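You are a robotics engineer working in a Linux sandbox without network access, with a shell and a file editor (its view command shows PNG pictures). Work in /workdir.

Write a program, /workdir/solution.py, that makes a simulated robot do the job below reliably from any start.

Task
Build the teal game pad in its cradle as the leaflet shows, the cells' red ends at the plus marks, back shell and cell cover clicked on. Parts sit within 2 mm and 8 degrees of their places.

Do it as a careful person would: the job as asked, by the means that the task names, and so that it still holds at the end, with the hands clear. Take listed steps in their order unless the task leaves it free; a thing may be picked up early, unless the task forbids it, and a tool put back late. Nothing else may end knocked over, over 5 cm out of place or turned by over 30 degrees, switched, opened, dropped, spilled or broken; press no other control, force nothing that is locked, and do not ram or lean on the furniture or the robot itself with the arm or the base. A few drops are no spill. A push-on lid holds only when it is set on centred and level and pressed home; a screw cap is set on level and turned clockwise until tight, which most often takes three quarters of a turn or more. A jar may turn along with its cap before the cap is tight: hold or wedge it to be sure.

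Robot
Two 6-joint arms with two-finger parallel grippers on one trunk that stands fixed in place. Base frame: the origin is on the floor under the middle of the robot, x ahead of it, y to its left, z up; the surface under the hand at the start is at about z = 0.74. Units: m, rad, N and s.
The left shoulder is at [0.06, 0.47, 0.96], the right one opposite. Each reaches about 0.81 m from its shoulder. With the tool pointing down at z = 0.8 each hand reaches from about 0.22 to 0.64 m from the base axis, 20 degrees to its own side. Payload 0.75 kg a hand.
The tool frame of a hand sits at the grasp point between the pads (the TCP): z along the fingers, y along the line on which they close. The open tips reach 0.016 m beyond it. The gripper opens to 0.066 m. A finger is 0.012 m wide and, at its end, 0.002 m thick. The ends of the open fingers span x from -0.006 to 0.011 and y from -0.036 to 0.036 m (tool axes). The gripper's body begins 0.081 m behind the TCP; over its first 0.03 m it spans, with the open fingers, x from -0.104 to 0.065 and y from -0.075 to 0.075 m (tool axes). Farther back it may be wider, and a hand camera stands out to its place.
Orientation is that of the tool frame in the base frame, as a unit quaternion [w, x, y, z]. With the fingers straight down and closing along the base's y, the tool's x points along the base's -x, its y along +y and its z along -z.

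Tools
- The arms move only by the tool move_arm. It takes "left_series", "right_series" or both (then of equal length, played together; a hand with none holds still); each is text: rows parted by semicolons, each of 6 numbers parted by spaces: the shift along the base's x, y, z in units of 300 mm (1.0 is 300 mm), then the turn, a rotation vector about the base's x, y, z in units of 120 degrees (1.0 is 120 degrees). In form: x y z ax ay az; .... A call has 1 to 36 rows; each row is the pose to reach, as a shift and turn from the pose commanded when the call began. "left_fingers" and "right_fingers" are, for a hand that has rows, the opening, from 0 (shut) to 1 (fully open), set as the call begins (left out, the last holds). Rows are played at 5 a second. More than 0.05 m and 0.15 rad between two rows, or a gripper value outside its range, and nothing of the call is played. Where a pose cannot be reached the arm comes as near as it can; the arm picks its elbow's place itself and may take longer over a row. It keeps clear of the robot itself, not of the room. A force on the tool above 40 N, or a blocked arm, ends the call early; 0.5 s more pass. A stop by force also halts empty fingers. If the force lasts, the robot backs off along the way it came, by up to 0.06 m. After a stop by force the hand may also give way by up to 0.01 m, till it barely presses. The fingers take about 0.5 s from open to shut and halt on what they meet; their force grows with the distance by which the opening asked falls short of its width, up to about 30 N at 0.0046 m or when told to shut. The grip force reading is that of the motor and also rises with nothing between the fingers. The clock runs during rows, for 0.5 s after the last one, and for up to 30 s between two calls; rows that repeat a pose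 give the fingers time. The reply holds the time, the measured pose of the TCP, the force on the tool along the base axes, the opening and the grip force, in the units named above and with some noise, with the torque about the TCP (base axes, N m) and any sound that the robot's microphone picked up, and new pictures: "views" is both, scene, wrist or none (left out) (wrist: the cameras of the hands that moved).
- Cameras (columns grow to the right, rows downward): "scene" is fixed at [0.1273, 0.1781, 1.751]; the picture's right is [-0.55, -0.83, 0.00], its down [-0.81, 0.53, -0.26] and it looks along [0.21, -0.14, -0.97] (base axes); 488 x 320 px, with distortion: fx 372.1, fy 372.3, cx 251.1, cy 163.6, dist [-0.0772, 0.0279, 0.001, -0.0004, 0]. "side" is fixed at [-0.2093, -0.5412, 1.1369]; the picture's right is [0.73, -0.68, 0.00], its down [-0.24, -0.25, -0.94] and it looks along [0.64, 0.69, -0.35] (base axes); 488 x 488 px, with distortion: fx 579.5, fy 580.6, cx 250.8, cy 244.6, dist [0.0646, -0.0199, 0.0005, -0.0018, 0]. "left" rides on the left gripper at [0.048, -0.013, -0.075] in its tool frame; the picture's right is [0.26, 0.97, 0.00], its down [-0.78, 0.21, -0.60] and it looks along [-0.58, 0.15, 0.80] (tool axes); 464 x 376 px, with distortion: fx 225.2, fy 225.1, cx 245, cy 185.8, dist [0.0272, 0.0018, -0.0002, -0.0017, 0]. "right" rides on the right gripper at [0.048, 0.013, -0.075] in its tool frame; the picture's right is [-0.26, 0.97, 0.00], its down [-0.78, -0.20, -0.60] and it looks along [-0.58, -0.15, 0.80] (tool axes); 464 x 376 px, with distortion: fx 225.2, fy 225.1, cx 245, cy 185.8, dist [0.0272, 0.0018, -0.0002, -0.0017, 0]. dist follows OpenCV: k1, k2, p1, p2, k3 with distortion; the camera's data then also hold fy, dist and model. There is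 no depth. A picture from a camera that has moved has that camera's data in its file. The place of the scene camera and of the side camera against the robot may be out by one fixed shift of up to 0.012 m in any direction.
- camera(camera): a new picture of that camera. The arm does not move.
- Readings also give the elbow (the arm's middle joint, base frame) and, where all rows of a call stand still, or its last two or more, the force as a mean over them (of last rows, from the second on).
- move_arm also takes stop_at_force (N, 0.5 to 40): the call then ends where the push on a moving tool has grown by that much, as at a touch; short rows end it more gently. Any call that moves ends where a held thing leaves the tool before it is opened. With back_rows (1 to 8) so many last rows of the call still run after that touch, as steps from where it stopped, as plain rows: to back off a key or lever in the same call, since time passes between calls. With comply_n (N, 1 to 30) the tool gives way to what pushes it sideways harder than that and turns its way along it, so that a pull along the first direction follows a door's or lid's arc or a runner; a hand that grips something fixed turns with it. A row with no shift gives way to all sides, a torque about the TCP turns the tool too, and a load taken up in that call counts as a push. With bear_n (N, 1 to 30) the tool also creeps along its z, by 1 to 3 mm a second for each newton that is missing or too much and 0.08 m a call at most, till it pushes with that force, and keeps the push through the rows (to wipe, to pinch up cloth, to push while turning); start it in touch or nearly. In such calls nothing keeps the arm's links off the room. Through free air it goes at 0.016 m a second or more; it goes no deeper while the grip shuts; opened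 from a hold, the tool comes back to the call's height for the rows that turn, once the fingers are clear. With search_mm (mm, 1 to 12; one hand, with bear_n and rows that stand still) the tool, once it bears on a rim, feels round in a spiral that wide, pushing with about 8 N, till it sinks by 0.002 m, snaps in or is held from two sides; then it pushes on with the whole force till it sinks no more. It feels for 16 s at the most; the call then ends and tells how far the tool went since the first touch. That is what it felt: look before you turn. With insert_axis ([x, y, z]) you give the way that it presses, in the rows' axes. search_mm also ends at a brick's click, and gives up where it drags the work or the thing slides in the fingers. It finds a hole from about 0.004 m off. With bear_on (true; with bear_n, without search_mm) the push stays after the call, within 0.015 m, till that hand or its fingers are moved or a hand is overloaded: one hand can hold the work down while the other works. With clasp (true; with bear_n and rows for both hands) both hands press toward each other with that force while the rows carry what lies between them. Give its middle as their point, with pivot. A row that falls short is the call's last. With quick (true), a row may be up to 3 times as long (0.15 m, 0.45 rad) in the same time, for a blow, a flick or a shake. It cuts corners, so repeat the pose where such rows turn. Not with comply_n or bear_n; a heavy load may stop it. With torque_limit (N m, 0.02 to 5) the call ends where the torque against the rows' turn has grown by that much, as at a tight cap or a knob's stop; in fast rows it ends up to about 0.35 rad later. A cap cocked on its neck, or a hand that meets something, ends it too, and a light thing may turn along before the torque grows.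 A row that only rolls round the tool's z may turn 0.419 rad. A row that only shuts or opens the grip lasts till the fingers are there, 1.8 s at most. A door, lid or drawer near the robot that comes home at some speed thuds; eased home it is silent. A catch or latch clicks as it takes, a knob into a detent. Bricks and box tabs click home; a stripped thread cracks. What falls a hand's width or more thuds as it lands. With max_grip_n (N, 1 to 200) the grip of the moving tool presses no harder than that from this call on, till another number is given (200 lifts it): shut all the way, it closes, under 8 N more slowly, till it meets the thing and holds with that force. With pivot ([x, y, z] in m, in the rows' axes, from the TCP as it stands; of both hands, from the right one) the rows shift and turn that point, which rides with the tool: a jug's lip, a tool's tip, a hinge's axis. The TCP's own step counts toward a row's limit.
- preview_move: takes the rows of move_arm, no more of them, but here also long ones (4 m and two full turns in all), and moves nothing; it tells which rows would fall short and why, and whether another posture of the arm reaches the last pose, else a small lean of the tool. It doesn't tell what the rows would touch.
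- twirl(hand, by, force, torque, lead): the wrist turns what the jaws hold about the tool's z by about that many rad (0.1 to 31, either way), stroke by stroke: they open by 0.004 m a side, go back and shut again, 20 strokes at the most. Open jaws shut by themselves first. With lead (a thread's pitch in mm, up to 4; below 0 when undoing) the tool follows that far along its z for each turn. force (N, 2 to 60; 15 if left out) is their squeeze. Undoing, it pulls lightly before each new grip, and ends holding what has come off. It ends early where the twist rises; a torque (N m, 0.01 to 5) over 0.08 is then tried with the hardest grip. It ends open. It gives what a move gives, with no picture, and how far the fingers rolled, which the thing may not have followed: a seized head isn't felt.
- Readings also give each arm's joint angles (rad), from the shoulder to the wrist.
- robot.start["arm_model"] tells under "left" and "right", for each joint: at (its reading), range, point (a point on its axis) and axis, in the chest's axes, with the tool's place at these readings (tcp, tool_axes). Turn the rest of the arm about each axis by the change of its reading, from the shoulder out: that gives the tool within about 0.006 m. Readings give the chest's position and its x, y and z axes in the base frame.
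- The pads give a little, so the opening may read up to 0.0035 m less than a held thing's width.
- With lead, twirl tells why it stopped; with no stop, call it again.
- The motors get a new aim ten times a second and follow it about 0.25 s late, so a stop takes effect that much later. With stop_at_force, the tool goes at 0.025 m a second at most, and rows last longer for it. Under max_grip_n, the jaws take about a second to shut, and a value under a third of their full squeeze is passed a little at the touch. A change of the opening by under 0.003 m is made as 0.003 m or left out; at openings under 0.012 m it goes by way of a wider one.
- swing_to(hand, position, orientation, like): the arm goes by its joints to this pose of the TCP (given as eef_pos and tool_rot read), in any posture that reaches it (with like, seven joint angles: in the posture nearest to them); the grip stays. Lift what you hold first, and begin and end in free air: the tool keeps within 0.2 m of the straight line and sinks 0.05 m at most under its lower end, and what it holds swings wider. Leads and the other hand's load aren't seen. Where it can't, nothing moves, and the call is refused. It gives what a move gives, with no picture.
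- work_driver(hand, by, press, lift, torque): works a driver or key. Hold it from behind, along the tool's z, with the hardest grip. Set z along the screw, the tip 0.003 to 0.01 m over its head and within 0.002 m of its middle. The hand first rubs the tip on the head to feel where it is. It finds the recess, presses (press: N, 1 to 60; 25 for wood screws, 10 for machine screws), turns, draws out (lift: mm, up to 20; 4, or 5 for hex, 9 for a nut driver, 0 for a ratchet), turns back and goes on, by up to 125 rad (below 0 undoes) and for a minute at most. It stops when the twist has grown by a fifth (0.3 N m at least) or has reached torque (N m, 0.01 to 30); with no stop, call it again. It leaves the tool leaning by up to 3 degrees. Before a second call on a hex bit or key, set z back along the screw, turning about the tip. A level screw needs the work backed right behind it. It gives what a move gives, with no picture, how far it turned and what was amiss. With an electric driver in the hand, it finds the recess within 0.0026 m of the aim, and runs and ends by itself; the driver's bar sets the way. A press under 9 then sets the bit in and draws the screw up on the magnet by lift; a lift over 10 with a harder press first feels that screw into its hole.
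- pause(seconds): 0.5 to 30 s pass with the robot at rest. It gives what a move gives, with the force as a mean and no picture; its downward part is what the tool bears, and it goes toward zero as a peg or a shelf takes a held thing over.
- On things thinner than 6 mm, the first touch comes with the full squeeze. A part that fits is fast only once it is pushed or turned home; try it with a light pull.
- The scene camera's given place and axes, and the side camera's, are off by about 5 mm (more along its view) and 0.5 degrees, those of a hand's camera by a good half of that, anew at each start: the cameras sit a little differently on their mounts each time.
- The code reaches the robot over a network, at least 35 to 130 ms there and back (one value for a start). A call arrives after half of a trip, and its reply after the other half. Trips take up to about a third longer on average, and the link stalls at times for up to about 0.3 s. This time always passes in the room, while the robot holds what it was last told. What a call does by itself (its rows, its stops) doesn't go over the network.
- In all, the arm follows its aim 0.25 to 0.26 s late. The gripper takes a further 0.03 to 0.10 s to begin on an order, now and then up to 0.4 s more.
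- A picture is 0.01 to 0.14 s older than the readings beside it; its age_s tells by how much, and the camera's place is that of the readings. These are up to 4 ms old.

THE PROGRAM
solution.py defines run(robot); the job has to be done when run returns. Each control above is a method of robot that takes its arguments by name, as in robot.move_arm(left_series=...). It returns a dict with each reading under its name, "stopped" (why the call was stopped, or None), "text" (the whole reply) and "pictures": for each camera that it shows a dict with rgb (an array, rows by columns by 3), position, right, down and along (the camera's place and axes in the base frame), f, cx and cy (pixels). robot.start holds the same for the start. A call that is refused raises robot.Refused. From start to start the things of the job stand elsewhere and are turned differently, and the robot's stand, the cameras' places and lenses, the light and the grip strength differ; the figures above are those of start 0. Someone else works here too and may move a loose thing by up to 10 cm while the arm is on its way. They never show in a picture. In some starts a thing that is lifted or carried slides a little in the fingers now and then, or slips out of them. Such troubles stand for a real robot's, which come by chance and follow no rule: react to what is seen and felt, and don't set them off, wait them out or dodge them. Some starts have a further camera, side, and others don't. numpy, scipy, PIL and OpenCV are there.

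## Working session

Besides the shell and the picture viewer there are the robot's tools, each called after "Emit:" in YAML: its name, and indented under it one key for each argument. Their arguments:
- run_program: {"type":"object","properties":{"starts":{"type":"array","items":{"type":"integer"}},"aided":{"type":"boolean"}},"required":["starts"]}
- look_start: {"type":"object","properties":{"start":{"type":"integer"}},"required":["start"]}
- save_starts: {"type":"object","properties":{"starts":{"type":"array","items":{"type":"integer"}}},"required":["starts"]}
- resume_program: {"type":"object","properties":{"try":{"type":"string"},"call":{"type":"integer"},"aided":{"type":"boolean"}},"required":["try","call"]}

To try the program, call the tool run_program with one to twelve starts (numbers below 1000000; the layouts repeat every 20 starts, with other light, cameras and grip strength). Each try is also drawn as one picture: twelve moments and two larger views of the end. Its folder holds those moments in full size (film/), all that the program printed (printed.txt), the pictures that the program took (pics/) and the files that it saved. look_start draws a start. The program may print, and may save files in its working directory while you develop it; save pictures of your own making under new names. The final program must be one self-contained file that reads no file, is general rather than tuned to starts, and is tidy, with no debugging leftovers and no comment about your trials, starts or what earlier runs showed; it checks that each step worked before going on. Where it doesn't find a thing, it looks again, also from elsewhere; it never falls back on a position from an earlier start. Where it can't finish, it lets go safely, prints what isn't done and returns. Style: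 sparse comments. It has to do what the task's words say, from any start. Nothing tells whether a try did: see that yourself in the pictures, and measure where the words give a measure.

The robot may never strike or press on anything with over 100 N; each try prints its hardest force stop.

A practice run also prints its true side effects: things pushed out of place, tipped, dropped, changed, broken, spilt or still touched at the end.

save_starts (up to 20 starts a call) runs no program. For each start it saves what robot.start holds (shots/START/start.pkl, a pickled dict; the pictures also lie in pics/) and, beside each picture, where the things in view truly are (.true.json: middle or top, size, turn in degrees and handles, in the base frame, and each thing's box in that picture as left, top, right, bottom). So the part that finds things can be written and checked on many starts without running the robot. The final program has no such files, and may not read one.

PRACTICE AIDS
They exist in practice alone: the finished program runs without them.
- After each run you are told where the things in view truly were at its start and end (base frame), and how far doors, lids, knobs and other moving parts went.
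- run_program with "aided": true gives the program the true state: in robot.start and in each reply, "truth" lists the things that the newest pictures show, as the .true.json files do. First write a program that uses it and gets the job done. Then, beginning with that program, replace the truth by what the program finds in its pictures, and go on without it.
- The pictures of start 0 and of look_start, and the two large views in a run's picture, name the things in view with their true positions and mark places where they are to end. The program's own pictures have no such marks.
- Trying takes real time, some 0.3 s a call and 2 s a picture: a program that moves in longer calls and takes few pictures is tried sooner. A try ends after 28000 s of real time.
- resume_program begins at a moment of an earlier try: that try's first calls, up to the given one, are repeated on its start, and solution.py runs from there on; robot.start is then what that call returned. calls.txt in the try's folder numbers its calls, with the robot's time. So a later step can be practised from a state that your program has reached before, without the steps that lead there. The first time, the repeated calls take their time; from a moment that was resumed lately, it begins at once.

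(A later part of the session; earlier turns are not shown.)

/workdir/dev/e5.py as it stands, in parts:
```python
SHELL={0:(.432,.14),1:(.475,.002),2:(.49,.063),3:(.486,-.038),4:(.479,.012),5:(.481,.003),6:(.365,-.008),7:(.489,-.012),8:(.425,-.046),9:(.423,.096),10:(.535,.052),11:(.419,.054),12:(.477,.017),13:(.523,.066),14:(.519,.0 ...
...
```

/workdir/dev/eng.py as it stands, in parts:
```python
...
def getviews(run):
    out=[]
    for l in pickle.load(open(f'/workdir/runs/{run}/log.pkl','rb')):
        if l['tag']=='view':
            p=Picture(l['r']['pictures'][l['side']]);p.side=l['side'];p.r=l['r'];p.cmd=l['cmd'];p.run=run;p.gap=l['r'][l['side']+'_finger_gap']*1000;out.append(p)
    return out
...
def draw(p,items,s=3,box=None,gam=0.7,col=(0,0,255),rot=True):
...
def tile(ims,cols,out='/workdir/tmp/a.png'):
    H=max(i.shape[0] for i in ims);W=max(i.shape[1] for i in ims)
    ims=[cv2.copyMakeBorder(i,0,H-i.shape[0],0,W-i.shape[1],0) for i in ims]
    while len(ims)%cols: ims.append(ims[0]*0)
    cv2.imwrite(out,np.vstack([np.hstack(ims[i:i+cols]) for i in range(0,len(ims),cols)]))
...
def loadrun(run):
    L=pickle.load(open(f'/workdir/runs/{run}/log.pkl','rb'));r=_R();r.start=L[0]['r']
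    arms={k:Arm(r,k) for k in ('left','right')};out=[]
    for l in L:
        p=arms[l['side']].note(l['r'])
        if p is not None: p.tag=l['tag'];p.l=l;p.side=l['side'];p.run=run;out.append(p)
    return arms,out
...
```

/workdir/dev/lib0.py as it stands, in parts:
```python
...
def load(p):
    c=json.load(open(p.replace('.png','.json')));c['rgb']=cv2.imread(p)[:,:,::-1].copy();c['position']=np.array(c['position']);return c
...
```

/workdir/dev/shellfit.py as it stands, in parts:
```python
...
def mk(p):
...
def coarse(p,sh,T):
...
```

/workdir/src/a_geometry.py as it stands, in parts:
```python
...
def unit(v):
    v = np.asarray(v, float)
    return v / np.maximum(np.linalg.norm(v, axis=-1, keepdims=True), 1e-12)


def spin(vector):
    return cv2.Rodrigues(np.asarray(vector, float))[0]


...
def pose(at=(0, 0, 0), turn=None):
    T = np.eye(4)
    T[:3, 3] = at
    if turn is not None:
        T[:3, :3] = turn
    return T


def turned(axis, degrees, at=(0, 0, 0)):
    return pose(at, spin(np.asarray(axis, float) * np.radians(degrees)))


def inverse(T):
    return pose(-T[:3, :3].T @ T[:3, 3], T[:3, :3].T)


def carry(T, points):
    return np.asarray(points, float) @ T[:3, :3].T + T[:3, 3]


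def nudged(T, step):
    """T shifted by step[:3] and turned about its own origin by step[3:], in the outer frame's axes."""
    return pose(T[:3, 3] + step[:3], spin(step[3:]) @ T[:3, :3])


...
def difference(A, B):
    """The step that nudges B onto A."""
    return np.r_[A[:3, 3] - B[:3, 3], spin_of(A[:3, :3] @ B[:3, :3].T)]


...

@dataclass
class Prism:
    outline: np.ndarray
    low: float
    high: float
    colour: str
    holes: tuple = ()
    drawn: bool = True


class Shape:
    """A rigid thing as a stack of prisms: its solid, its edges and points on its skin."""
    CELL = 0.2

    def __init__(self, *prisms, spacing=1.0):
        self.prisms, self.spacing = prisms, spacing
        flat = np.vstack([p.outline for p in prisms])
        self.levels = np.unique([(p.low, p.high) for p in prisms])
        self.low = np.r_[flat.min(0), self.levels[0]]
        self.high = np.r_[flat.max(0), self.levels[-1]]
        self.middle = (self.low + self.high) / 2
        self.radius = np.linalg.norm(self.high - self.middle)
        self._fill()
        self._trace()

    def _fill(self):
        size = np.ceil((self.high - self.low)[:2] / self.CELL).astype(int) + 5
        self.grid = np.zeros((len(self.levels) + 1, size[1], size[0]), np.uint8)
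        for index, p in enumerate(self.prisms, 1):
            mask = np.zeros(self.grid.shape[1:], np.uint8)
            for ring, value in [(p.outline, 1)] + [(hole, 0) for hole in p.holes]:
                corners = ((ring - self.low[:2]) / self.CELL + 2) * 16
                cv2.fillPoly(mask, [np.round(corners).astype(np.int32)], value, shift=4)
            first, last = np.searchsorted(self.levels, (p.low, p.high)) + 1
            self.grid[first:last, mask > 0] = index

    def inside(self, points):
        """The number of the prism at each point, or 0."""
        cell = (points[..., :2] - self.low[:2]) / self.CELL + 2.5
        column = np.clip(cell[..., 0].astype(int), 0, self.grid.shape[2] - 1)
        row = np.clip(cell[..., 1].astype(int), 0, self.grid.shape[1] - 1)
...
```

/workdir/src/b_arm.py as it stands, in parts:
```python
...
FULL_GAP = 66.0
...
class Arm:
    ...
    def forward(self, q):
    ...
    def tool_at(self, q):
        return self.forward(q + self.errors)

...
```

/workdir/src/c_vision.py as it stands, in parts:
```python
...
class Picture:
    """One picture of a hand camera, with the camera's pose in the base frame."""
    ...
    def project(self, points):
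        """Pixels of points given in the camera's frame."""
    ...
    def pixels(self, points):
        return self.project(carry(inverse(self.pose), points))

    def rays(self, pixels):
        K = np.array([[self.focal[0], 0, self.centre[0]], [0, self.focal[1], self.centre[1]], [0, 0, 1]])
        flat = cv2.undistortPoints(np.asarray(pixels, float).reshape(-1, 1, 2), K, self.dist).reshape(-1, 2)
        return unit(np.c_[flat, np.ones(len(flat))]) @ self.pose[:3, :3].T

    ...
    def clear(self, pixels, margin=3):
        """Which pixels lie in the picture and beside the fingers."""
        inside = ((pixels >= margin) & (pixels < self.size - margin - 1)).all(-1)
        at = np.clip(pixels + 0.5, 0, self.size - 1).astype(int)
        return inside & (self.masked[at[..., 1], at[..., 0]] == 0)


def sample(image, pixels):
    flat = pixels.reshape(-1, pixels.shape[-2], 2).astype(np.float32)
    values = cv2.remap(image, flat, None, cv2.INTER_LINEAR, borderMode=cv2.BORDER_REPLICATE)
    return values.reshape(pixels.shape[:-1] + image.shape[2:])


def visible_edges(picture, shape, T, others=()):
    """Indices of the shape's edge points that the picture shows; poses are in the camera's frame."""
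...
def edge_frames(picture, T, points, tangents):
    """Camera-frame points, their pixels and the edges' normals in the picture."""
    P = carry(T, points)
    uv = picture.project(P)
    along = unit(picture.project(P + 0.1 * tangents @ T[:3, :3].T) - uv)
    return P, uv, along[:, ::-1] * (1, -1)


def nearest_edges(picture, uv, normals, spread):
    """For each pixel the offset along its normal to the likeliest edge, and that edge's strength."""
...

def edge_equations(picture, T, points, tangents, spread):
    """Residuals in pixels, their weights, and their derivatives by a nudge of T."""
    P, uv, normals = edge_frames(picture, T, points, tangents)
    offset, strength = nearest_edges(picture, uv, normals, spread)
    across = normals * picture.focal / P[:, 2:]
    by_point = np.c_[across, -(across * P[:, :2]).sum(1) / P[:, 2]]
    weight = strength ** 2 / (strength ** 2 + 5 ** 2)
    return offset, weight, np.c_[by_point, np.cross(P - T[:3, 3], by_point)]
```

View /workdir/tmp/a.png

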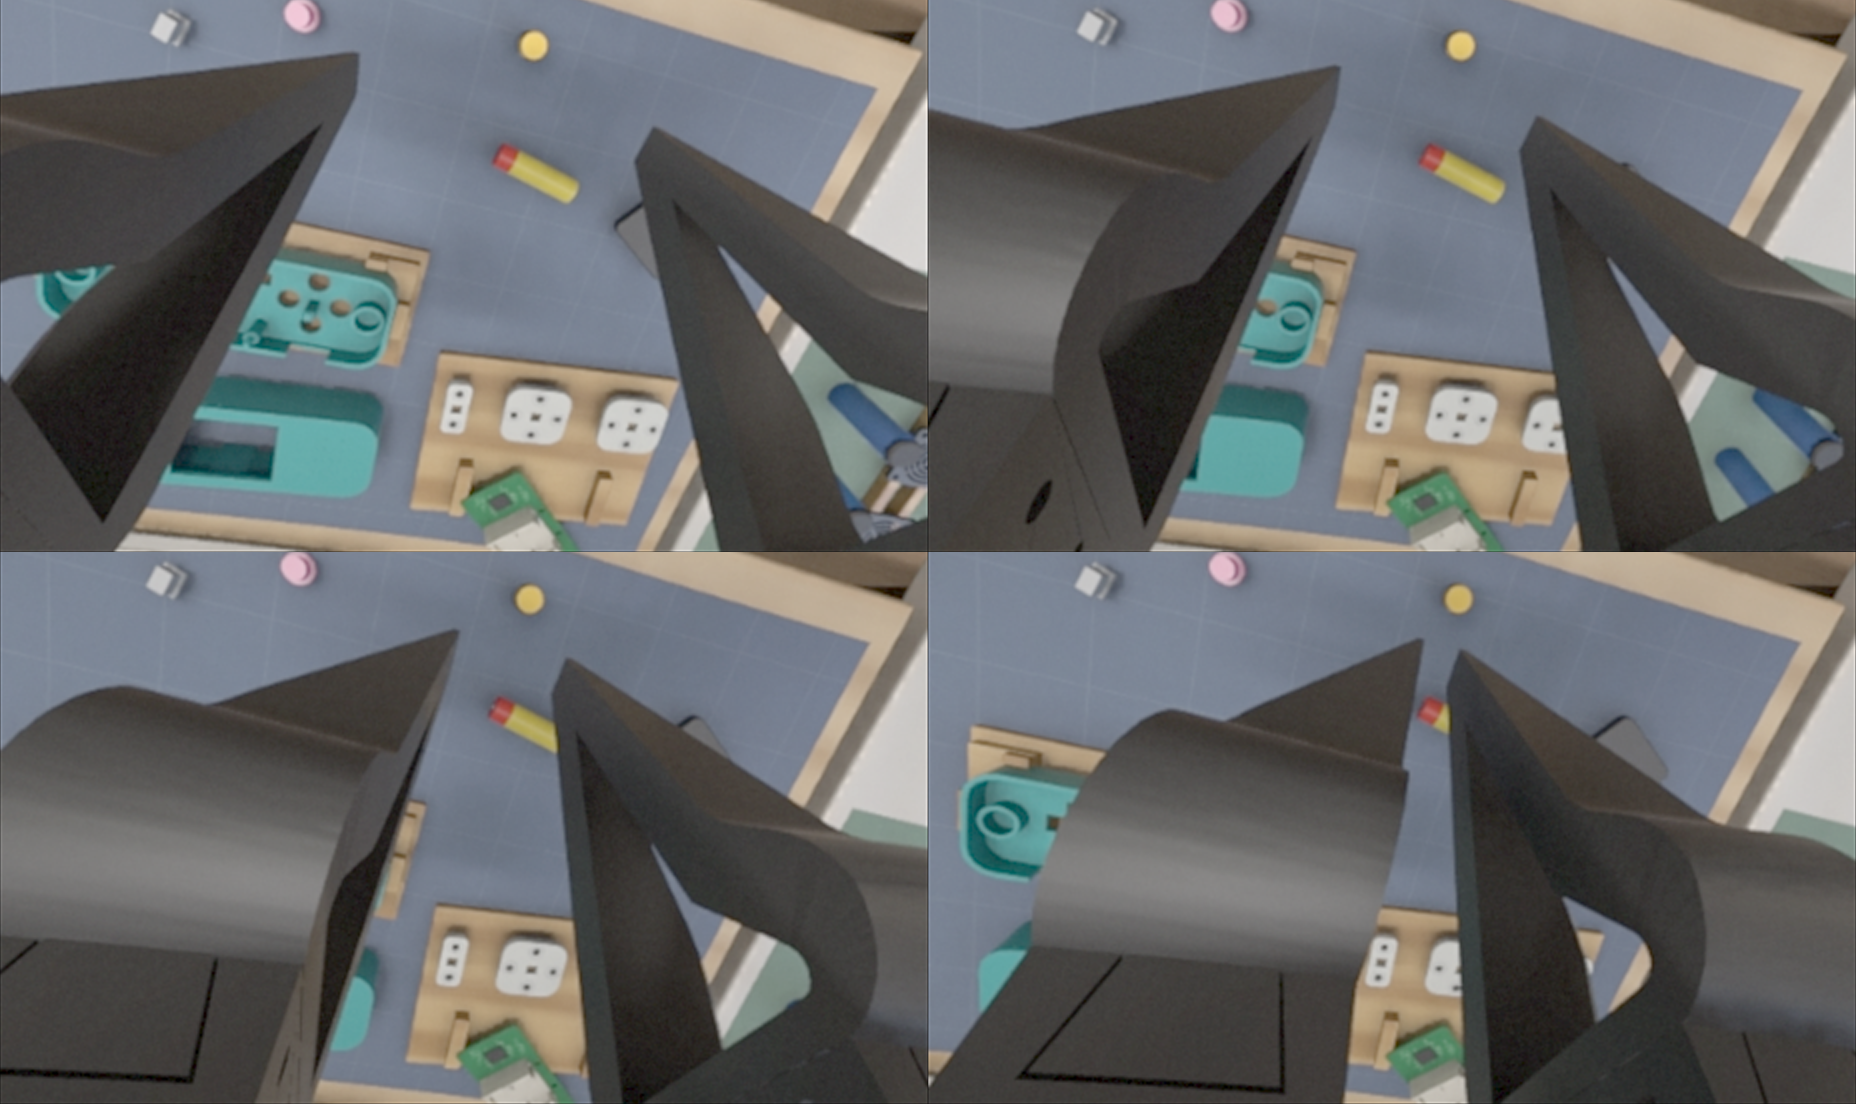

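```bash
cd /workdir/dev; python - <<'EOF'
exec(open('eng.py').read())
arms,V=loadrun('009_start24')
F=[p for p in V if p.tag=='finger' and p.side=='left']
def ray(i,xy):
    p=F[i];p.pose=arms['left'].nominal_mount;return p.pose[:3,3],p.rays([((xy[0]-.5)/2,(xy[1]-.5)/2+100)])[0]
def tri(sg,obs):
    A=np.zeros((3,3));b=np.zeros(3)
    for i,xy in obs.items():
        o,d=ray(i,xy);o=o-Y*sg*F[i].gap/2;M=np.eye(3)-np.outer(d,d);A+=M;b+=M@o
    return np.linalg.solve(A,b)
for n,sg,o in [('A',-1,{0:(358,53),1:(411,66),2:(458,78),3:(494,86)}),('A',1,{0:(654,127),1:(609,117),2:(567,106),3:(533,97)}),
 ('B',-1,{0:(357,90),1:(409,102)}),('B',1,{0:(636,162),1:(593,150),2:(552,140),3:(519,132)}),
 ('C',-1,{0:(321,124),1:(383,137)}),('C',1,{0:(673,200),1:(621,187),2:(575,178),3:(538,168)}),('D',-1,{0:(103,521),1:(217,527)}),
 ('E',-1,{0:(160,155),1:(287,182),2:(398,200),3:(479,220)}),('F',-1,{1:(127,395),2:(300,411),3:(430,423)}),('G',-1,{1:(92,128),2:(205,153),3:(300,168)}),('top',-1,{2:(125,134),3:(237,157)}),
 ('sq1',-1,{2:(217,407),3:(353,421)}),('sq2',-1,{2:(191,529),3:(355,538)}),('kink',1,{0:(872,297),1:(766,363),2:(691,347),3:(634,343)}),('kink2',1,{1:(766,363),2:(691,347),3:(634,343)})]:
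    print(n,sg,tri(sg,o))
EOF
```

```text
A -1 [ 6.47  3.14 14.73]
A 1 [ 6.39  3.9  13.92]
B -1 [-0.7   4.09 12.35]
B 1 [-2.02  3.15 12.12]
C -1 [ 0.3   1.57 -4.38]
C 1 [ 0.39  5.3  -4.06]
D -1 [-18.72  -3.8  -57.24]
E -1 [ 18.58  -2.08 -41.54]
F -1 [ 16.79  -4.63 -60.55]
G -1 [ 17.84 -20.26 -38.73]
top -1 [ 22.86 -23.03 -44.61]
sq1 -1 [ 17.11  -9.45 -60.98]
sq2 -1 [ 17.22  -7.9  -66.73]
kink 1 [ 19.11   1.   -50.76]
kink2 1 [  5.32  12.47 -42.95]
```

```bash
cd /workdir/dev; cat > fingerfit.py <<'EOF'
exec(open('eng.py').read())
from scipy.optimize import least_squares
runs=[f'009_start{s}' for s in (20,21,22,23,24,25,26,28,29,31)]
S=[]
for run in runs:
    arms,V=loadrun(run)
    for side in arms:
        F=[p for p in V if p.tag=='finger' and p.side==side];sv=[p for p in V if p.tag in('survey','shell') and p.side==side]
        sh=dict(F[0].l['r']['pictures'][side]);sh['rgb']=np.percentile([p.rgb for p in sv],60,axis=0).astype(np.uint8);m=Picture(sh);m.gap=66.0
        S.append((arms[side].nominal_mount,[m]+F[1:],side))
# A(3) B(3) B2(2) Ao(1) G(2) E(2)
x0=np.array([6.4,0,14.3, -1.5,0,12.5, -20,5, 1,18,23, 18.5,5.5])
def lines(x,gap,sg,near):
    A,B=x[:3],x[3:6];B2=np.r_[x[6:8],-45];Ao=A+Y*x[8];G=np.r_[x[9:11],-35];E=np.r_[x[11:13],-40]
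    L=[(Ao,G,np.linspace(.05,.85,14),B)]
    if not(near and gap<30): L+=[(A,B,np.linspace(.25,.75,5),E),(B,B2,np.linspace(.05,.95,20),E)]
    elif gap<12: L+=[(A,E,np.linspace(.08,.9,14),G)]
    f=lambda P:(P+Y*gap/2)*(1,sg,1)
    return [(f(a+np.outer(t,b-a)),np.tile(unit(b-a)*(1,sg,1),(len(t),1)),np.tile(f(i),(len(t),1))) for a,b,t,i in L]
def pts(x,p,side):
    L=[l for sg in (1,-1) for l in lines(x,p.gap,sg,sg==(-1 if side=='left' else 1))]
    return [np.vstack([l[k] for l in L]) for k in range(3)]
sc=np.array([1,1,1,.01,.01,.01])
def measure(x,m,s,spread):
    out=[]
    for p in s[1]:
        P,t,inn=pts(x,p,s[2]);T=inverse(nudged(s[0],m*sc));_,uv,n=edge_frames(p,T,P,t)
        n=n*np.sign(((uv-p.project(carry(T,inn)))*n).sum(1))[:,None]
        tt=np.arange(-np.ceil(2.5*spread)-2,np.ceil(2.5*spread)+2.1,.5);prof=sample(p.smooth.mean(2),uv[:,None]+n[:,None]*tt[:,None])
        d=(prof[:,2:]-prof[:,:-2]);w=d*np.exp(-.5*(tt[1:-1]/spread/1.5)**2)/(prof[:,:-2]+20)**(1 if spread>2 else 0)
        k=np.clip(w.argmax(1),1,len(tt)-4);r=np.arange(len(k));a,b,c=d[r,k-1],d[r,k],d[r,k+1]
        off=tt[1:-1][k]+np.clip(.25*(a-c)/np.minimum(a-2*b+c,-1e-6),-.5,.5)
        out.append((uv+n*off[:,None],n,(b>3)*p.clear(uv)*(1.5 if p.gap>60 else 1)))
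    return out
def res(x,m,s,ms):
    T=inverse(nudged(s[0],m*sc))
    return np.concatenate([((p.project(carry(T,pts(x,p,s[2])[0]))-q)*n).sum(1)*w for p,(q,n,w) in zip(s[1],ms)]+[m/[3,3,3,.5,.5,.5]*.5])
x=x0.copy();M=np.zeros((len(S),6))
for spread in (12,8,5,3,2,1.5,1.5,1.5):
    H=np.eye(len(x))*.01;g=np.zeros(len(x));keep=[];R=[]
    for s,m in zip(S,M):
        ms=measure(x,m,s,spread);r=res(x,m,s,ms);R.append(r);w=1/(1+(r/(spread*.4))**2);w[-6:]=1
        Jx=np.array([res(x+e*1e-3,m,s,ms)-r for e in np.eye(len(x))]).T/1e-3;Jm=np.array([res(x,m+e*1e-3,s,ms)-r for e in np.eye(6)]).T/1e-3
        Ai=np.linalg.inv(Jm.T@(Jm*w[:,None]));B=Jm.T@(Jx*w[:,None]);b=-Jm.T@(w*r)
        H+=Jx.T@(Jx*w[:,None])-B.T@Ai@B;g+=-Jx.T@(w*r)-B.T@Ai@b;keep.append((Ai,b,B))
    d=np.linalg.solve(H,g);x=x+d
    for m,(Ai,b,B) in zip(M,keep): m+=Ai@(b-B@d)
    print(spread,np.median(abs(np.concatenate(R))).round(3),x)
print(M.mean(0),M.std(0));print(M[:8])
pickle.dump((x,M),open('../tmp/finger.pkl','wb'))
s=S[8];tile([draw(p,[p.project(carry(inverse(nudged(s[0],M[8]*sc)),pts(x,p,s[2])[0]))],2,(60,100,400,300),gam=.5,rot=False) for p in s[1]],2)
EOF
python fingerfit.py
```

```text
12 5.25 [  8.67  -0.36  16.81  -1.71   0.34  15.69 -23.37   6.28   1.47  18.87  24.58  19.99   5.08]
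8 0.5 [  8.88  -0.08  16.45  -0.88  -0.03  16.91 -23.61   6.38   2.03  19.17  24.44  13.36   5.21]
5 0.183 [  8.83  -0.05  16.69  -0.89  -0.12  16.46 -23.37   6.21   1.88  19.07  24.68   8.8    5.22]
3 0.115 [  8.8   -0.07  16.64  -0.87  -0.16  16.34 -23.36   6.17   1.92  19.02  24.72   6.52   5.26]
2 0.137 [  8.78  -0.09  16.6   -0.96  -0.15  16.45 -23.43   6.16   2.    19.02  24.72   5.45   5.27]
1.5 0.126 [  8.77  -0.1   16.58  -0.97  -0.15  16.47 -23.42   6.16   2.02  19.02  24.72   4.49   5.28]
1.5 0.124 [  8.78  -0.11  16.55  -0.98  -0.14  16.49 -23.43   6.16   2.04  19.02  24.72   3.5    5.32]
1.5 0.122 [  8.79  -0.11  16.54  -0.97  -0.14  16.49 -23.42   6.16   2.05  19.03  24.71   2.24   5.33]
[ 0.02 -0.42 -0.   -0.06  0.   -0.11] [2.67 1.99 2.52 0.35 0.3  0.31]
[[-4.01  3.23  3.56 -0.3   0.22 -0.83]
 [ 2.5  -0.37 -1.41  0.09 -0.01 -0.28]
 [-3.31 -2.03  0.16 -0.31  0.06  0.04]
 [-2.63  2.93  0.66  0.29  0.21 -0.1 ]
 [ 0.08 -0.71  1.93  0.02 -0.2  -0.13]
 [ 0.4  -1.05  0.62 -0.5  -0.45  0.18]
 [ 2.41  2.35 -3.16 -0.54  0.34 -0.29]
 [-0.93 -1.09  0.44  0.75  0.18  0.34]]
```

View /workdir/tmp/a.png

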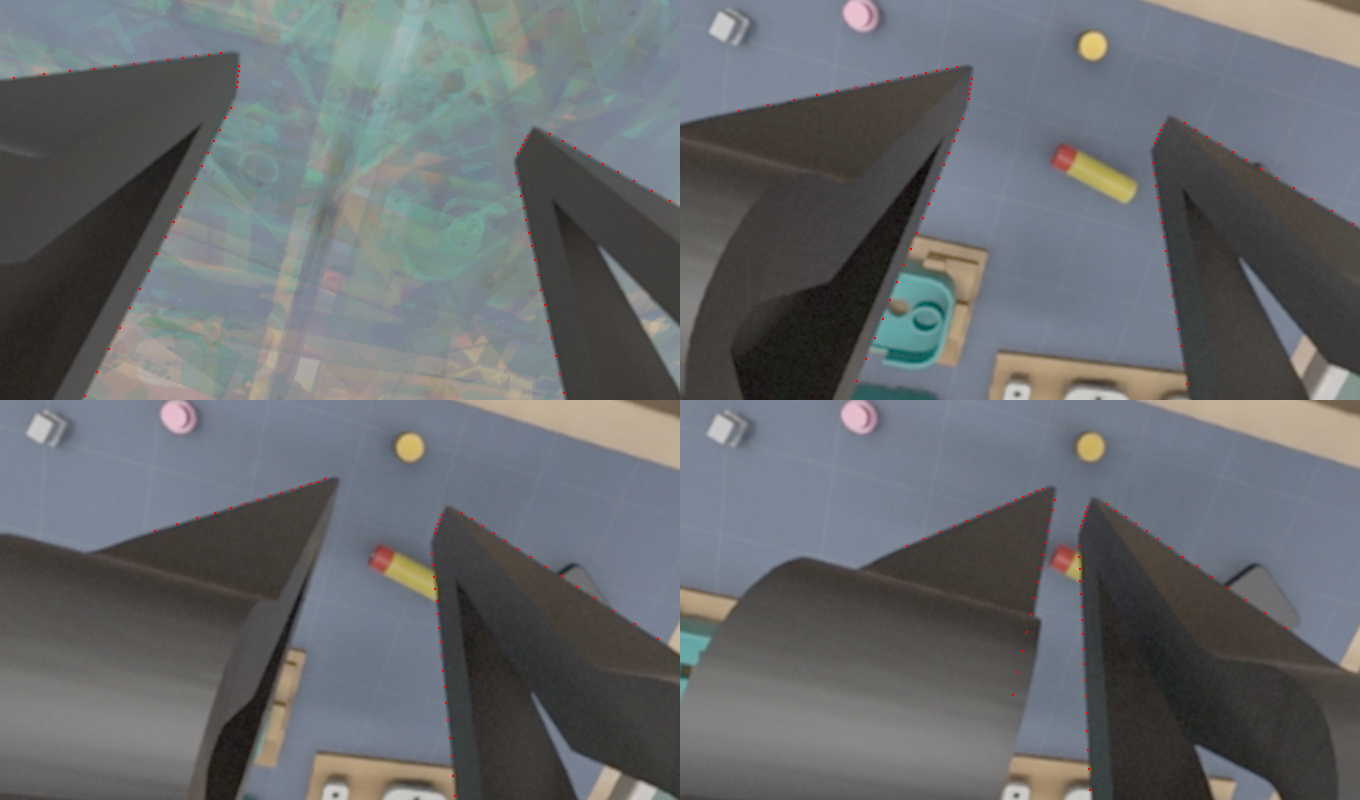

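```bash
cd /workdir/dev
python - <<'EOF'
exec(open('eng.py').read())
ims=[]
for run in ('009_start26','009_start31'):
    arms,V=loadrun(run)
    ims+=[draw(p,[],1.25,(50,20,410,280),gam=.55) for p in V if p.tag=='back'][::2]
tile(ims,4)
EOF
```

```text
(no output)
```

View /workdir/tmp/a.png

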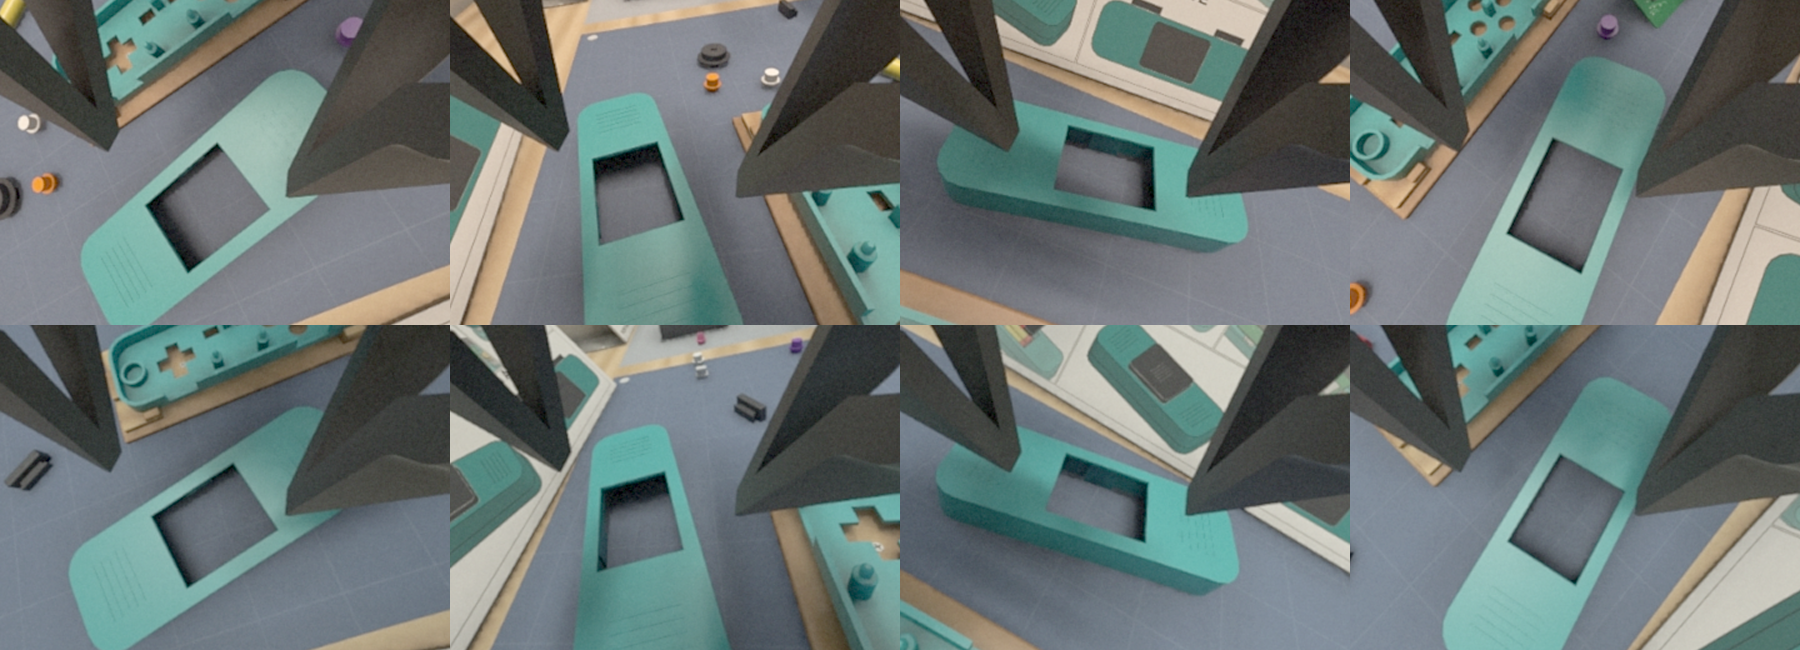

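```bash
cd /workdir; python - <<'EOF'
import re
s=open('src/c_vision.py').read()
s+='''

@dataclass
class Sighting:
    """A pose fitted in one picture, with its information matrix and the share of edges that bear it out."""
    picture: Picture
    pose: np.ndarray
    information: np.ndarray
    support: float
    count: int
    score: float = 0.0

    def __post_init__(self):
        self.camera = self.picture.pose.copy()


def doubt(across, height, tilt, yaw):
    """An information matrix from standard deviations in mm and degrees."""
    return np.diag(np.r_[across, across, height, np.radians([tilt, tilt, yaw])] ** -2.0)


def both(R):
    return np.kron(np.eye(2), R)


def fit(picture, shape, start, prior, spreads=(4, 2.5, 1.5, 1, 0.8), others=(), mean=None):
    """Moves the shape from its start till its edges lie on the picture's; all poses are in the base frame."""
    back = inverse(picture.pose)
    axes = both(back[:3, :3])
    T, mean, prior = back @ start, back @ (start if mean is None else mean), axes @ prior @ axes.T
    others = [(other, back @ U) for other, U in others]
    for index, spread in enumerate(spreads):
        if index % 2 == 0:
            k = visible_edges(picture, shape, T, others)
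            if len(k) < 12:
                return Sighting(picture, start, np.zeros((6, 6)), 0.0, 0)
            k = k[::len(k) // 600 + 1]
        for _ in range(2):
            offset, weight, J = edge_equations(picture, T, shape.points[k], shape.tangents[k], spread)
            step, pull = np.zeros(6), prior @ difference(mean, T)
            for _ in range(3):
                w = weight / (1 + ((offset - J @ step) / (0.6 * spread + 0.1)) ** 2) ** 2
                H = J.T @ (J * w[:, None])
                step = np.linalg.solve(H + prior, J.T @ (w * offset) + pull)
            T = nudged(T, step)
    support = (weight * np.exp(-0.5 * ((offset - J @ step) / 0.7) ** 2)).mean()
    return Sighting(picture, picture.pose @ T, axes.T @ H @ axes, support, len(k))
'''
open('src/c_vision.py','w').write(s)
EOF
cat > src/d_fingers.py <<'EOF'


# ---------------------------------------------------------------- fingers

TIP = np.array([3.9, 0.0, 16.5])


def finger_section(z):
    """The corners of the +y finger's cross section at this z of the tool, with the fingers shut."""
    back = TIP[2] - z
    return np.array([(x, y, z) for x in (8.8 + 0.199 * back, -1 - 0.365 * back) for y in (0.102 * back, 2 + 0.44 * back)])


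FINGER_PIECES = [np.vstack([finger_section(16.5), finger_section(-40)]),
                 np.array([(x, y, z) for x, z in ((20, -39), (25.5, -45), (25, -53), (19.5, -60), (19.5, -76), (-30, -68),
                                                  (-21.6, -40)) for y in (5.7, 27.5 - 0.25 * (z + 39))])]


def on_fingers(points, gap):
    """Points of the +y finger, on both fingers at this opening."""
    return np.stack([(points + Y * gap / 2) * (1, side, 1) for side in (1, -1)])


def mask_fingers(picture, mount, gap):
    picture.masked[:] = 0
    for piece in FINGER_PIECES:
        for corners in on_fingers(piece, gap):
            points = carry(inverse(mount), (corners[:, None] + corners).reshape(-1, 3) / 2)
            points[:, 2] = np.maximum(points[:, 2], 0.5 * np.linalg.norm(points[:, :2], axis=1))
            hull = cv2.convexHull(np.round(picture.project(points) * 8).astype(np.int32))
            cv2.fillConvexPoly(picture.masked, hull, 1, shift=3)
    picture.masked = cv2.dilate(picture.masked, cv2.getStructuringElement(cv2.MORPH_ELLIPSE, (5, 5)))


def measure_mount(pictures, nominal):
    """The camera's pose on the hand, from the outline that the open fingers keep through all the pictures."""
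    near_in, near_out, far_in, _ = finger_section(16.5)
    base = finger_section(-38)
    lines = [(near_out, base[1], 16), (near_in, far_in, 6), (far_in, base[2], 18)]
    points = np.vstack([a + np.outer(np.linspace(0, 1, n + 3)[2:-1], b - a) for a, b, n in lines])
    ahead = points + np.vstack([np.tile(unit(b - a), (n, 1)) for a, b, n in lines])
    points, ahead = (on_fingers(p, FULL_GAP).reshape(-1, 3) for p in (points, ahead))
    inner = np.repeat(on_fingers(finger_section(0).mean(0), FULL_GAP), len(points) // 2, 0)
    picture = pictures[0]
    image = np.percentile([p.smooth.mean(2) for p in pictures], 65, axis=0).astype(np.float32)
    T = mean = inverse(nominal)
    prior = doubt(3, 3, 0.35, 0.35) * 0.1
    for spread in (14, 9, 6, 4, 2.5, 1.5, 1.5, 1.5):
        P, uv, normals = edge_frames(picture, T, points, ahead - points)
        normals *= np.sign(((uv - picture.project(carry(T, inner))) * normals).sum(1))[:, None]
        t = np.arange(-2.5 * spread - 2, 2.5 * spread + 2.1, 0.5)
        profile = sample(image, uv[:, None] + normals[:, None] * t[:, None])
        rise = profile[:, 2:] - profile[:, :-2]
        worth = rise * np.exp(-0.5 * (t[1:-1] / spread / 1.5) ** 2) / (profile[:, :-2] + 20) ** (spread > 2)
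        best = np.clip(worth.argmax(1), 1, len(t) - 4)
        a, b, c = (rise[np.arange(len(uv)), best + k] for k in (-1, 0, 1))
        offset = t[best + 1] + np.clip(0.25 * (a - c) / np.minimum(a - 2 * b + c, -1e-6), -0.5, 0.5)
        J, step = pixel_motion(picture, T, P, normals), np.zeros(6)
        for _ in range(4):
            w = (b > 2) * picture.clear(uv) / (1 + ((offset - J @ step) / (0.5 * spread)) ** 2)
            step = np.linalg.solve(J.T @ (J * w[:, None]) + prior, J.T @ (w * offset) + prior @ difference(mean, T))
        T = nudged(T, step)
    return inverse(T)
EOF
python - <<'EOF'
s=open('/workdir/src/c_vision.py').read()
old=s[s.index("def edge_equations"):s.index("@dataclass\nclass Sighting")]
new='''def pixel_motion(picture, T, P, normals):
    """How far a nudge of T moves the points P along their normals, in pixels."""
    across = normals * picture.focal / P[:, 2:]
    by_point = np.c_[across, -(across * P[:, :2]).sum(1) / P[:, 2]]
    return np.c_[by_point, np.cross(P - T[:3, 3], by_point)]


def edge_equations(picture, T, points, tangents, spread):
    """Residuals in pixels, their weights, and their derivatives by a nudge of T."""
    P, uv, normals = edge_frames(picture, T, points, tangents)
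    offset, strength = nearest_edges(picture, uv, normals, spread)
    return offset, strength ** 2 / (strength ** 2 + 5 ** 2), pixel_motion(picture, T, P, normals)


'''
open('/workdir/src/c_vision.py','w').write(s.replace(old,new))
EOF
cd dev; cat > t8.py <<'EOF'
exec(open('shellfit.py').read().split("if __name__")[0])
par=pickle.load(open('../tmp/shellpar.pkl','rb'));par.update(W=60,fl=2.5,cr=16.5,wall=2.6,H=10.5,kx=43,ks=14.5,cx=43,mx=12,my=-10,rx=74.5,px=16,py=19.5,nx=46,ky=0,ry=0);sh=mk(par)
x,M=pickle.load(open('../tmp/finger.pkl','rb'));i=0;OUT={};ims=[]
for s in (20,21,22,23,24,25,26,28,29,31):
    arms,V=loadrun(f'009_start{s}');O=[]
    for side,a in arms.items():
        a.mount=measure_mount([p for p in V if p.side==side and p.tag=='survey'],a.nominal_mount)
        if s<23: print(difference(a.mount,a.nominal_mount)*[1,1,1,100,100,100]-M[i])
        i+=1
    for j,p in enumerate(V):
        a=p.arm;p.pose=a.tool_at(p.q)@a.mount;mask_fingers(p,a.mount,p.gap)
        if s==24 and p.tag=='finger': ims.append(draw(p,[np.argwhere(cv2.morphologyEx(p.masked,cv2.MORPH_GRADIENT,np.ones((2,2))))[::3,::-1]],.9,gam=.5))
        S=turned(Z,-90,(SHELL[s%20][0]*1000,SHELL[s%20][1]*1000,755));T=inverse(p.pose)@S
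        if p.tag=='finger' or len(visible_edges(p,sh,T))<250: continue
        g=fit(p,sh,p.pose@coarse(p,sh,T),doubt(30,30,10,10),(5,3,2,1.5,1,.8,.8))
        O.append(dict(j=j,side=p.side,tag=p.tag,q=p.q,T=inverse(p.pose)@g.pose,H=both(p.pose[:3,:3].T)@g.information@both(p.pose[:3,:3]),sc=g.support,n=g.count,mount=a.mount))
    OUT[s]=O;print(s,np.sort([o['sc'] for o in O]))
pickle.dump(OUT,open('../tmp/cal.pkl','wb'));tile(ims,4)
EOF
time python t8.py
```

```text
[ 0.1   0.16 -0.5   0.16  0.08  0.17]
[ 0.13  0.02 -0.37  0.01  0.02 -0.04]
20 [0.64 0.66 0.68 0.68 0.69 0.69 0.7  0.7  0.7  0.7  0.71 0.74 0.74 0.74 0.77]
[ 0.25  0.04 -0.39  0.15 -0.12  0.01]
[ 0.1   0.06 -0.47  0.01  0.07 -0.01]
21 [0.49 0.56 0.57 0.57 0.59 0.62 0.64 0.65 0.68 0.71 0.72 0.72 0.76 0.77 0.77 0.79]
[ 0.12 -0.27 -0.34 -0.13 -0.06 -0.13]
[ 0.06  0.12 -0.43  0.04  0.08  0.02]
22 [0.26 0.27 0.51 0.61 0.66 0.66 0.73 0.73 0.75 0.76 0.76 0.76 0.78 0.78 0.8  0.81]
23 [0.35 0.63 0.64 0.71 0.72 0.72 0.74 0.74 0.74 0.75 0.75 0.76 0.78 0.79 0.8  0.81]
24 [0.58 0.61 0.65 0.66 0.68 0.69 0.71 0.71 0.71 0.72 0.73 0.74 0.74 0.78 0.78 0.78]
25 [0.52 0.52 0.58 0.64 0.64 0.65 0.66 0.66 0.66 0.66 0.69 0.69 0.72 0.72 0.73 0.76]
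26 [0.42 0.59 0.63 0.65 0.66 0.68 0.68 0.69 0.69 0.69 0.7  0.7  0.71 0.71 0.72 0.73 0.74 0.74 0.75 0.76 0.78 0.78]
28 [0.61 0.63 0.63 0.66 0.68 0.69 0.69 0.71 0.72 0.73 0.73 0.73 0.74 0.74 0.75 0.75 0.77 0.79 0.79 0.8  0.8 ]
29 [0.61 0.64 0.67 0.67 0.67 0.68 0.68 0.7  0.7  0.71 0.71 0.71 0.71 0.71 0.73 0.74 0.74 0.75 0.75 0.76 0.76]
31 [0.57 0.59 0.62 0.63 0.64 0.65 0.66 0.68 0.68 0.69 0.69 0.7  0.71 0.71 0.74 0.74 0.75 0.75 0.76 0.76 0.78 0.8 ]
real	1m14.884s
user	1m14.538s
sys	0m0.485s
```

View /workdir/tmp/a.png

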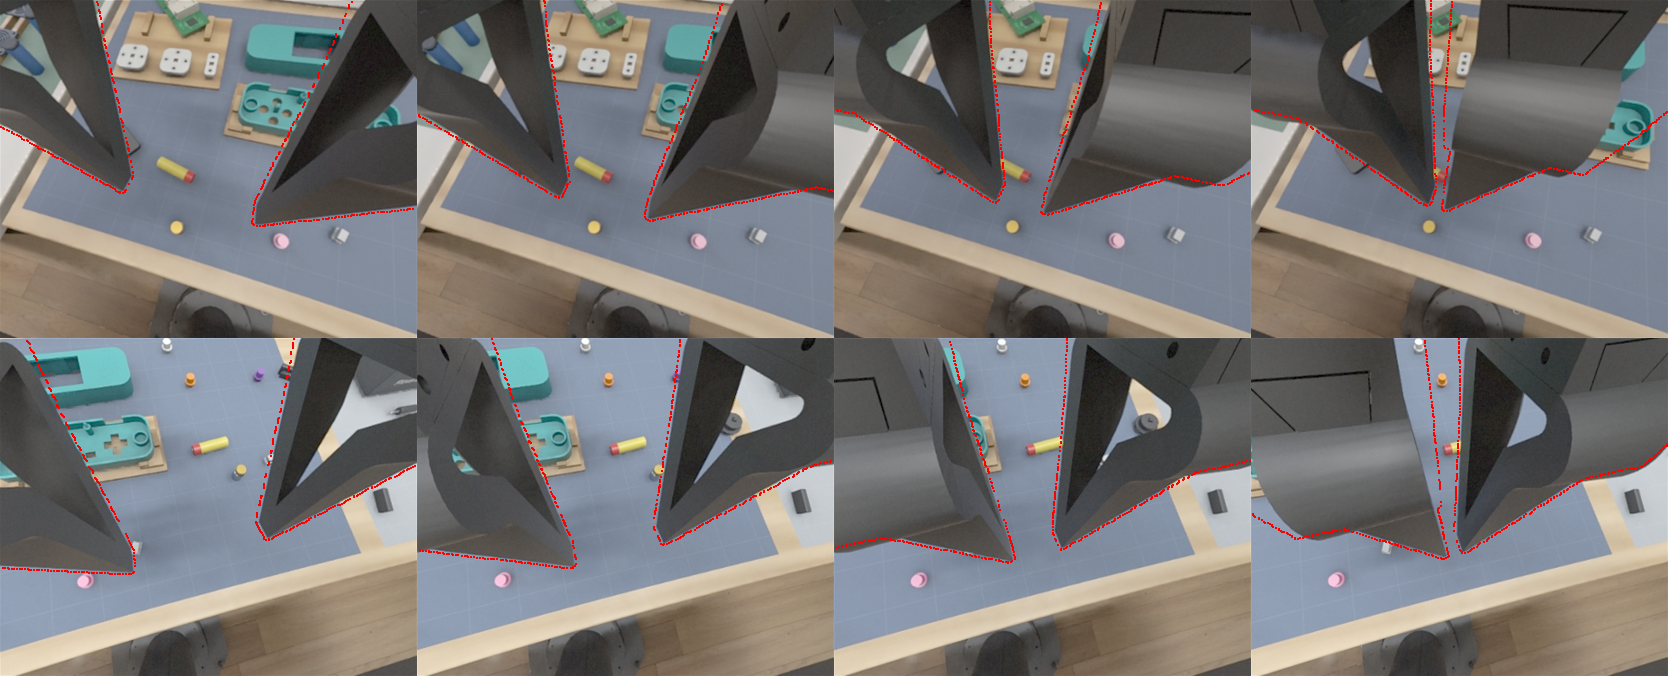

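```bash
cd /workdir/dev; sed -i 's/for y in (0.102 \* back, 2 + 0.44 \* back)\]/for y in (0.102 * back - 0.12, 1.92 + 0.442 * back)]/; s/for y in (5.7, 27.5 - 0.25 \* (z + 39))/for y in (1.7 - 0.102 * z, 27.5 - 0.15 * (z + 39))/' ../src/d_fingers.py
cat > t9.py <<'EOF'
exec(open('eng.py').read())
from scipy.optimize import least_squares
from lib0 import SHELL
OUT=pickle.load(open('../tmp/cal.pkl','rb'))
arms,_=loadrun('009_start20')
def feats(q):
    f=np.sin(q[1]+q[2]);return .6*np.sin(q[1]+.2)+.3*f,f
def solve(O,s,mode):
    def f(x,raw=False):
        S=turned(Z,-90+x[3],x[:3])@pose(turn=spin([x[4]/100,x[5]/100,0]));R=[];RR=[]
        for o in O:
            a=x[6:21] if o['side']=='left' else x[21:36];q=o['q']+a[:6]/1000;l2,l4=feats(q)
            q[1]+=a[6]*(l2-.7)/1000;q[2]+=a[7]*(l4-.9)/1000
            T=arms[o['side']].forward(q);q[4]+=a[14]/1000*np.sin(q[1]+q[2]+q[4])
            C=arms[o['side']].forward(q)@nudged(o['mount'],a[8:14]*[1,1,1,1e-3,1e-3,1e-3])
            d=difference(o['T'],inverse(C)@S);R.append(o['L']@d);RR.append(difference(S@inverse(o['T'])@inverse(o['mount']),C@inverse(o['mount']))*[1,1,1,1e3,1e3,1e3])
        if raw: return np.array(RR)
        pr=np.r_[[1/50]*6,[1/30 if 'flex' in mode else 10]*2,[1/2 if 'mt' in mode else 10]*3,[1/5 if 'mr' in mode else 10]*3,1/30 if 'w' in mode else 10]
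        return np.r_[np.ravel(R),x[6:21]*pr,x[21:]*pr,x[4:6]*(2 if 'tilt' in mode else 100)]
    r=least_squares(f,np.r_[np.array(SHELL[s%20])*1000,755,np.zeros(33)],x_scale='jac',max_nfev=12)
    return r.x,f(r.x,True),r.cost*2/len(O)
for s,O in OUT.items():
    O[:]=[o for o in O if o['sc']>.5]
    for o in O:
        G=np.eye(6);t=o['T'][:3,3]-np.array([0,0,60]);G[:3,3:]=-np.cross(np.eye(3),t).T*-1*-1
        G[:3,3:]=np.cross(np.eye(3),t).T
        C=np.linalg.inv(o['H']*2)+G@np.diag([.5]*3+[.003]*3)**2@G.T;o['L']=np.linalg.cholesky(np.linalg.inv(C)).T
for mode in ([],['flex'],['mt'],['mt','mr'],['flex','mt','w']):
    RES=[solve(O,s,mode) for s,O in OUT.items()]
    R=np.vstack([r[1][[o['tag']!='survey' for o in O]] for r,O in zip(RES,OUT.values())])
    XX=np.array([r[0] for r in RES]);A=np.vstack([XX[:,6:21],XX[:,21:]])
    print(mode,'chi',np.mean([r[2] for r in RES]).round(2),'rms',R.std(0),'z',XX[:,2].mean().round(1),XX[:,2].std().round(1),'yaw',XX[:,3].std().round(2));print('  mean',A.mean(0));print('  sd  ',A.std(0))
    if not mode: print(XX[:,:4])
EOF
time python t9.py
```

```text
[] chi 19.92 rms [ 0.96  0.55  0.77  4.61 10.74  3.26] z 750.3 3.3 yaw 0.62
  mean [ -3.21   7.41  -1.02   9.45 -11.14 -11.18  -0.    -0.    -0.12   0.02  -0.02   0.    -0.01  -0.     0.  ]
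  sd   [17.56  8.83  6.43 35.07 25.23 40.2   0.    0.    0.04  0.06  0.01  0.01  0.01  0.    0.  ]
[[425.32 141.06 750.64  -0.85]
 [473.56  -7.11 742.52   0.12]
 [473.35  46.99 751.27   0.08]
 [478.17 -47.41 750.53   0.74]
 [474.92 -11.29 749.35  -0.89]
 [473.07  -5.76 746.51  -0.03]
 [377.54  -2.47 754.9    0.54]
 [432.2  -60.08 752.29  -0.52]
 [428.06  95.47 752.35   0.34]
 [429.49  38.5  752.43  -1.14]]
['flex'] chi 19.49 rms [ 0.93  0.57  0.71  4.6  10.83  3.24] z 750.0 3.3 yaw 0.62
  mean [ -3.52   8.44  -1.49   9.53 -10.92 -11.44   0.53 -13.01  -0.11   0.02  -0.02  -0.    -0.01  -0.     0.  ]
  sd   [17.53 10.03  7.29 35.08 25.29 40.34 12.71 15.74  0.04  0.06  0.01  0.01  0.01  0.    0.  ]
['mt'] chi 18.51 rms [ 0.81  0.45  0.76  4.53 10.76  3.04] z 751.4 3.5 yaw 0.62
  mean [ -3.42   7.32  -3.67  10.17  -8.02 -11.59  -0.    -0.    -0.66   0.09  -0.44   0.     0.    -0.    -0.  ]
  sd   [17.68  9.79  7.37 35.19 24.91 40.09  0.    0.    0.14  0.35  0.62  0.01  0.01  0.    0.  ]
['mt', 'mr'] chi 18.04 rms [ 0.8   0.44  0.75  4.41 10.11  3.06] z 751.7 3.6 yaw 0.62
  mean [ -2.88   6.14  -2.26   9.8   -8.13 -11.13  -0.    -0.    -0.72   0.13  -0.62   0.46   0.68  -0.08  -0.  ]
  sd   [17.7   9.74  7.08 35.29 24.89 39.51  0.    0.    0.28  0.53  0.68  2.12  2.13  0.41  0.  ]
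['flex', 'mt', 'w'] chi 17.83 rms [ 0.82  0.46  0.72  4.5  10.61  3.05] z 750.8 3.7 yaw 0.61
  mean [ -3.78   8.94  -4.93  10.44  -7.06 -11.97   2.37  -6.23  -0.69   0.07  -0.51   0.     0.    -0.    -4.44]
  sd   [17.49 10.51  7.36 35.17 25.41 40.28 16.46 25.62  0.14  0.34  0.76  0.01  0.01  0.   10.69]
real	0m44.417s
user	0m44.543s
sys	0m0.068s
```

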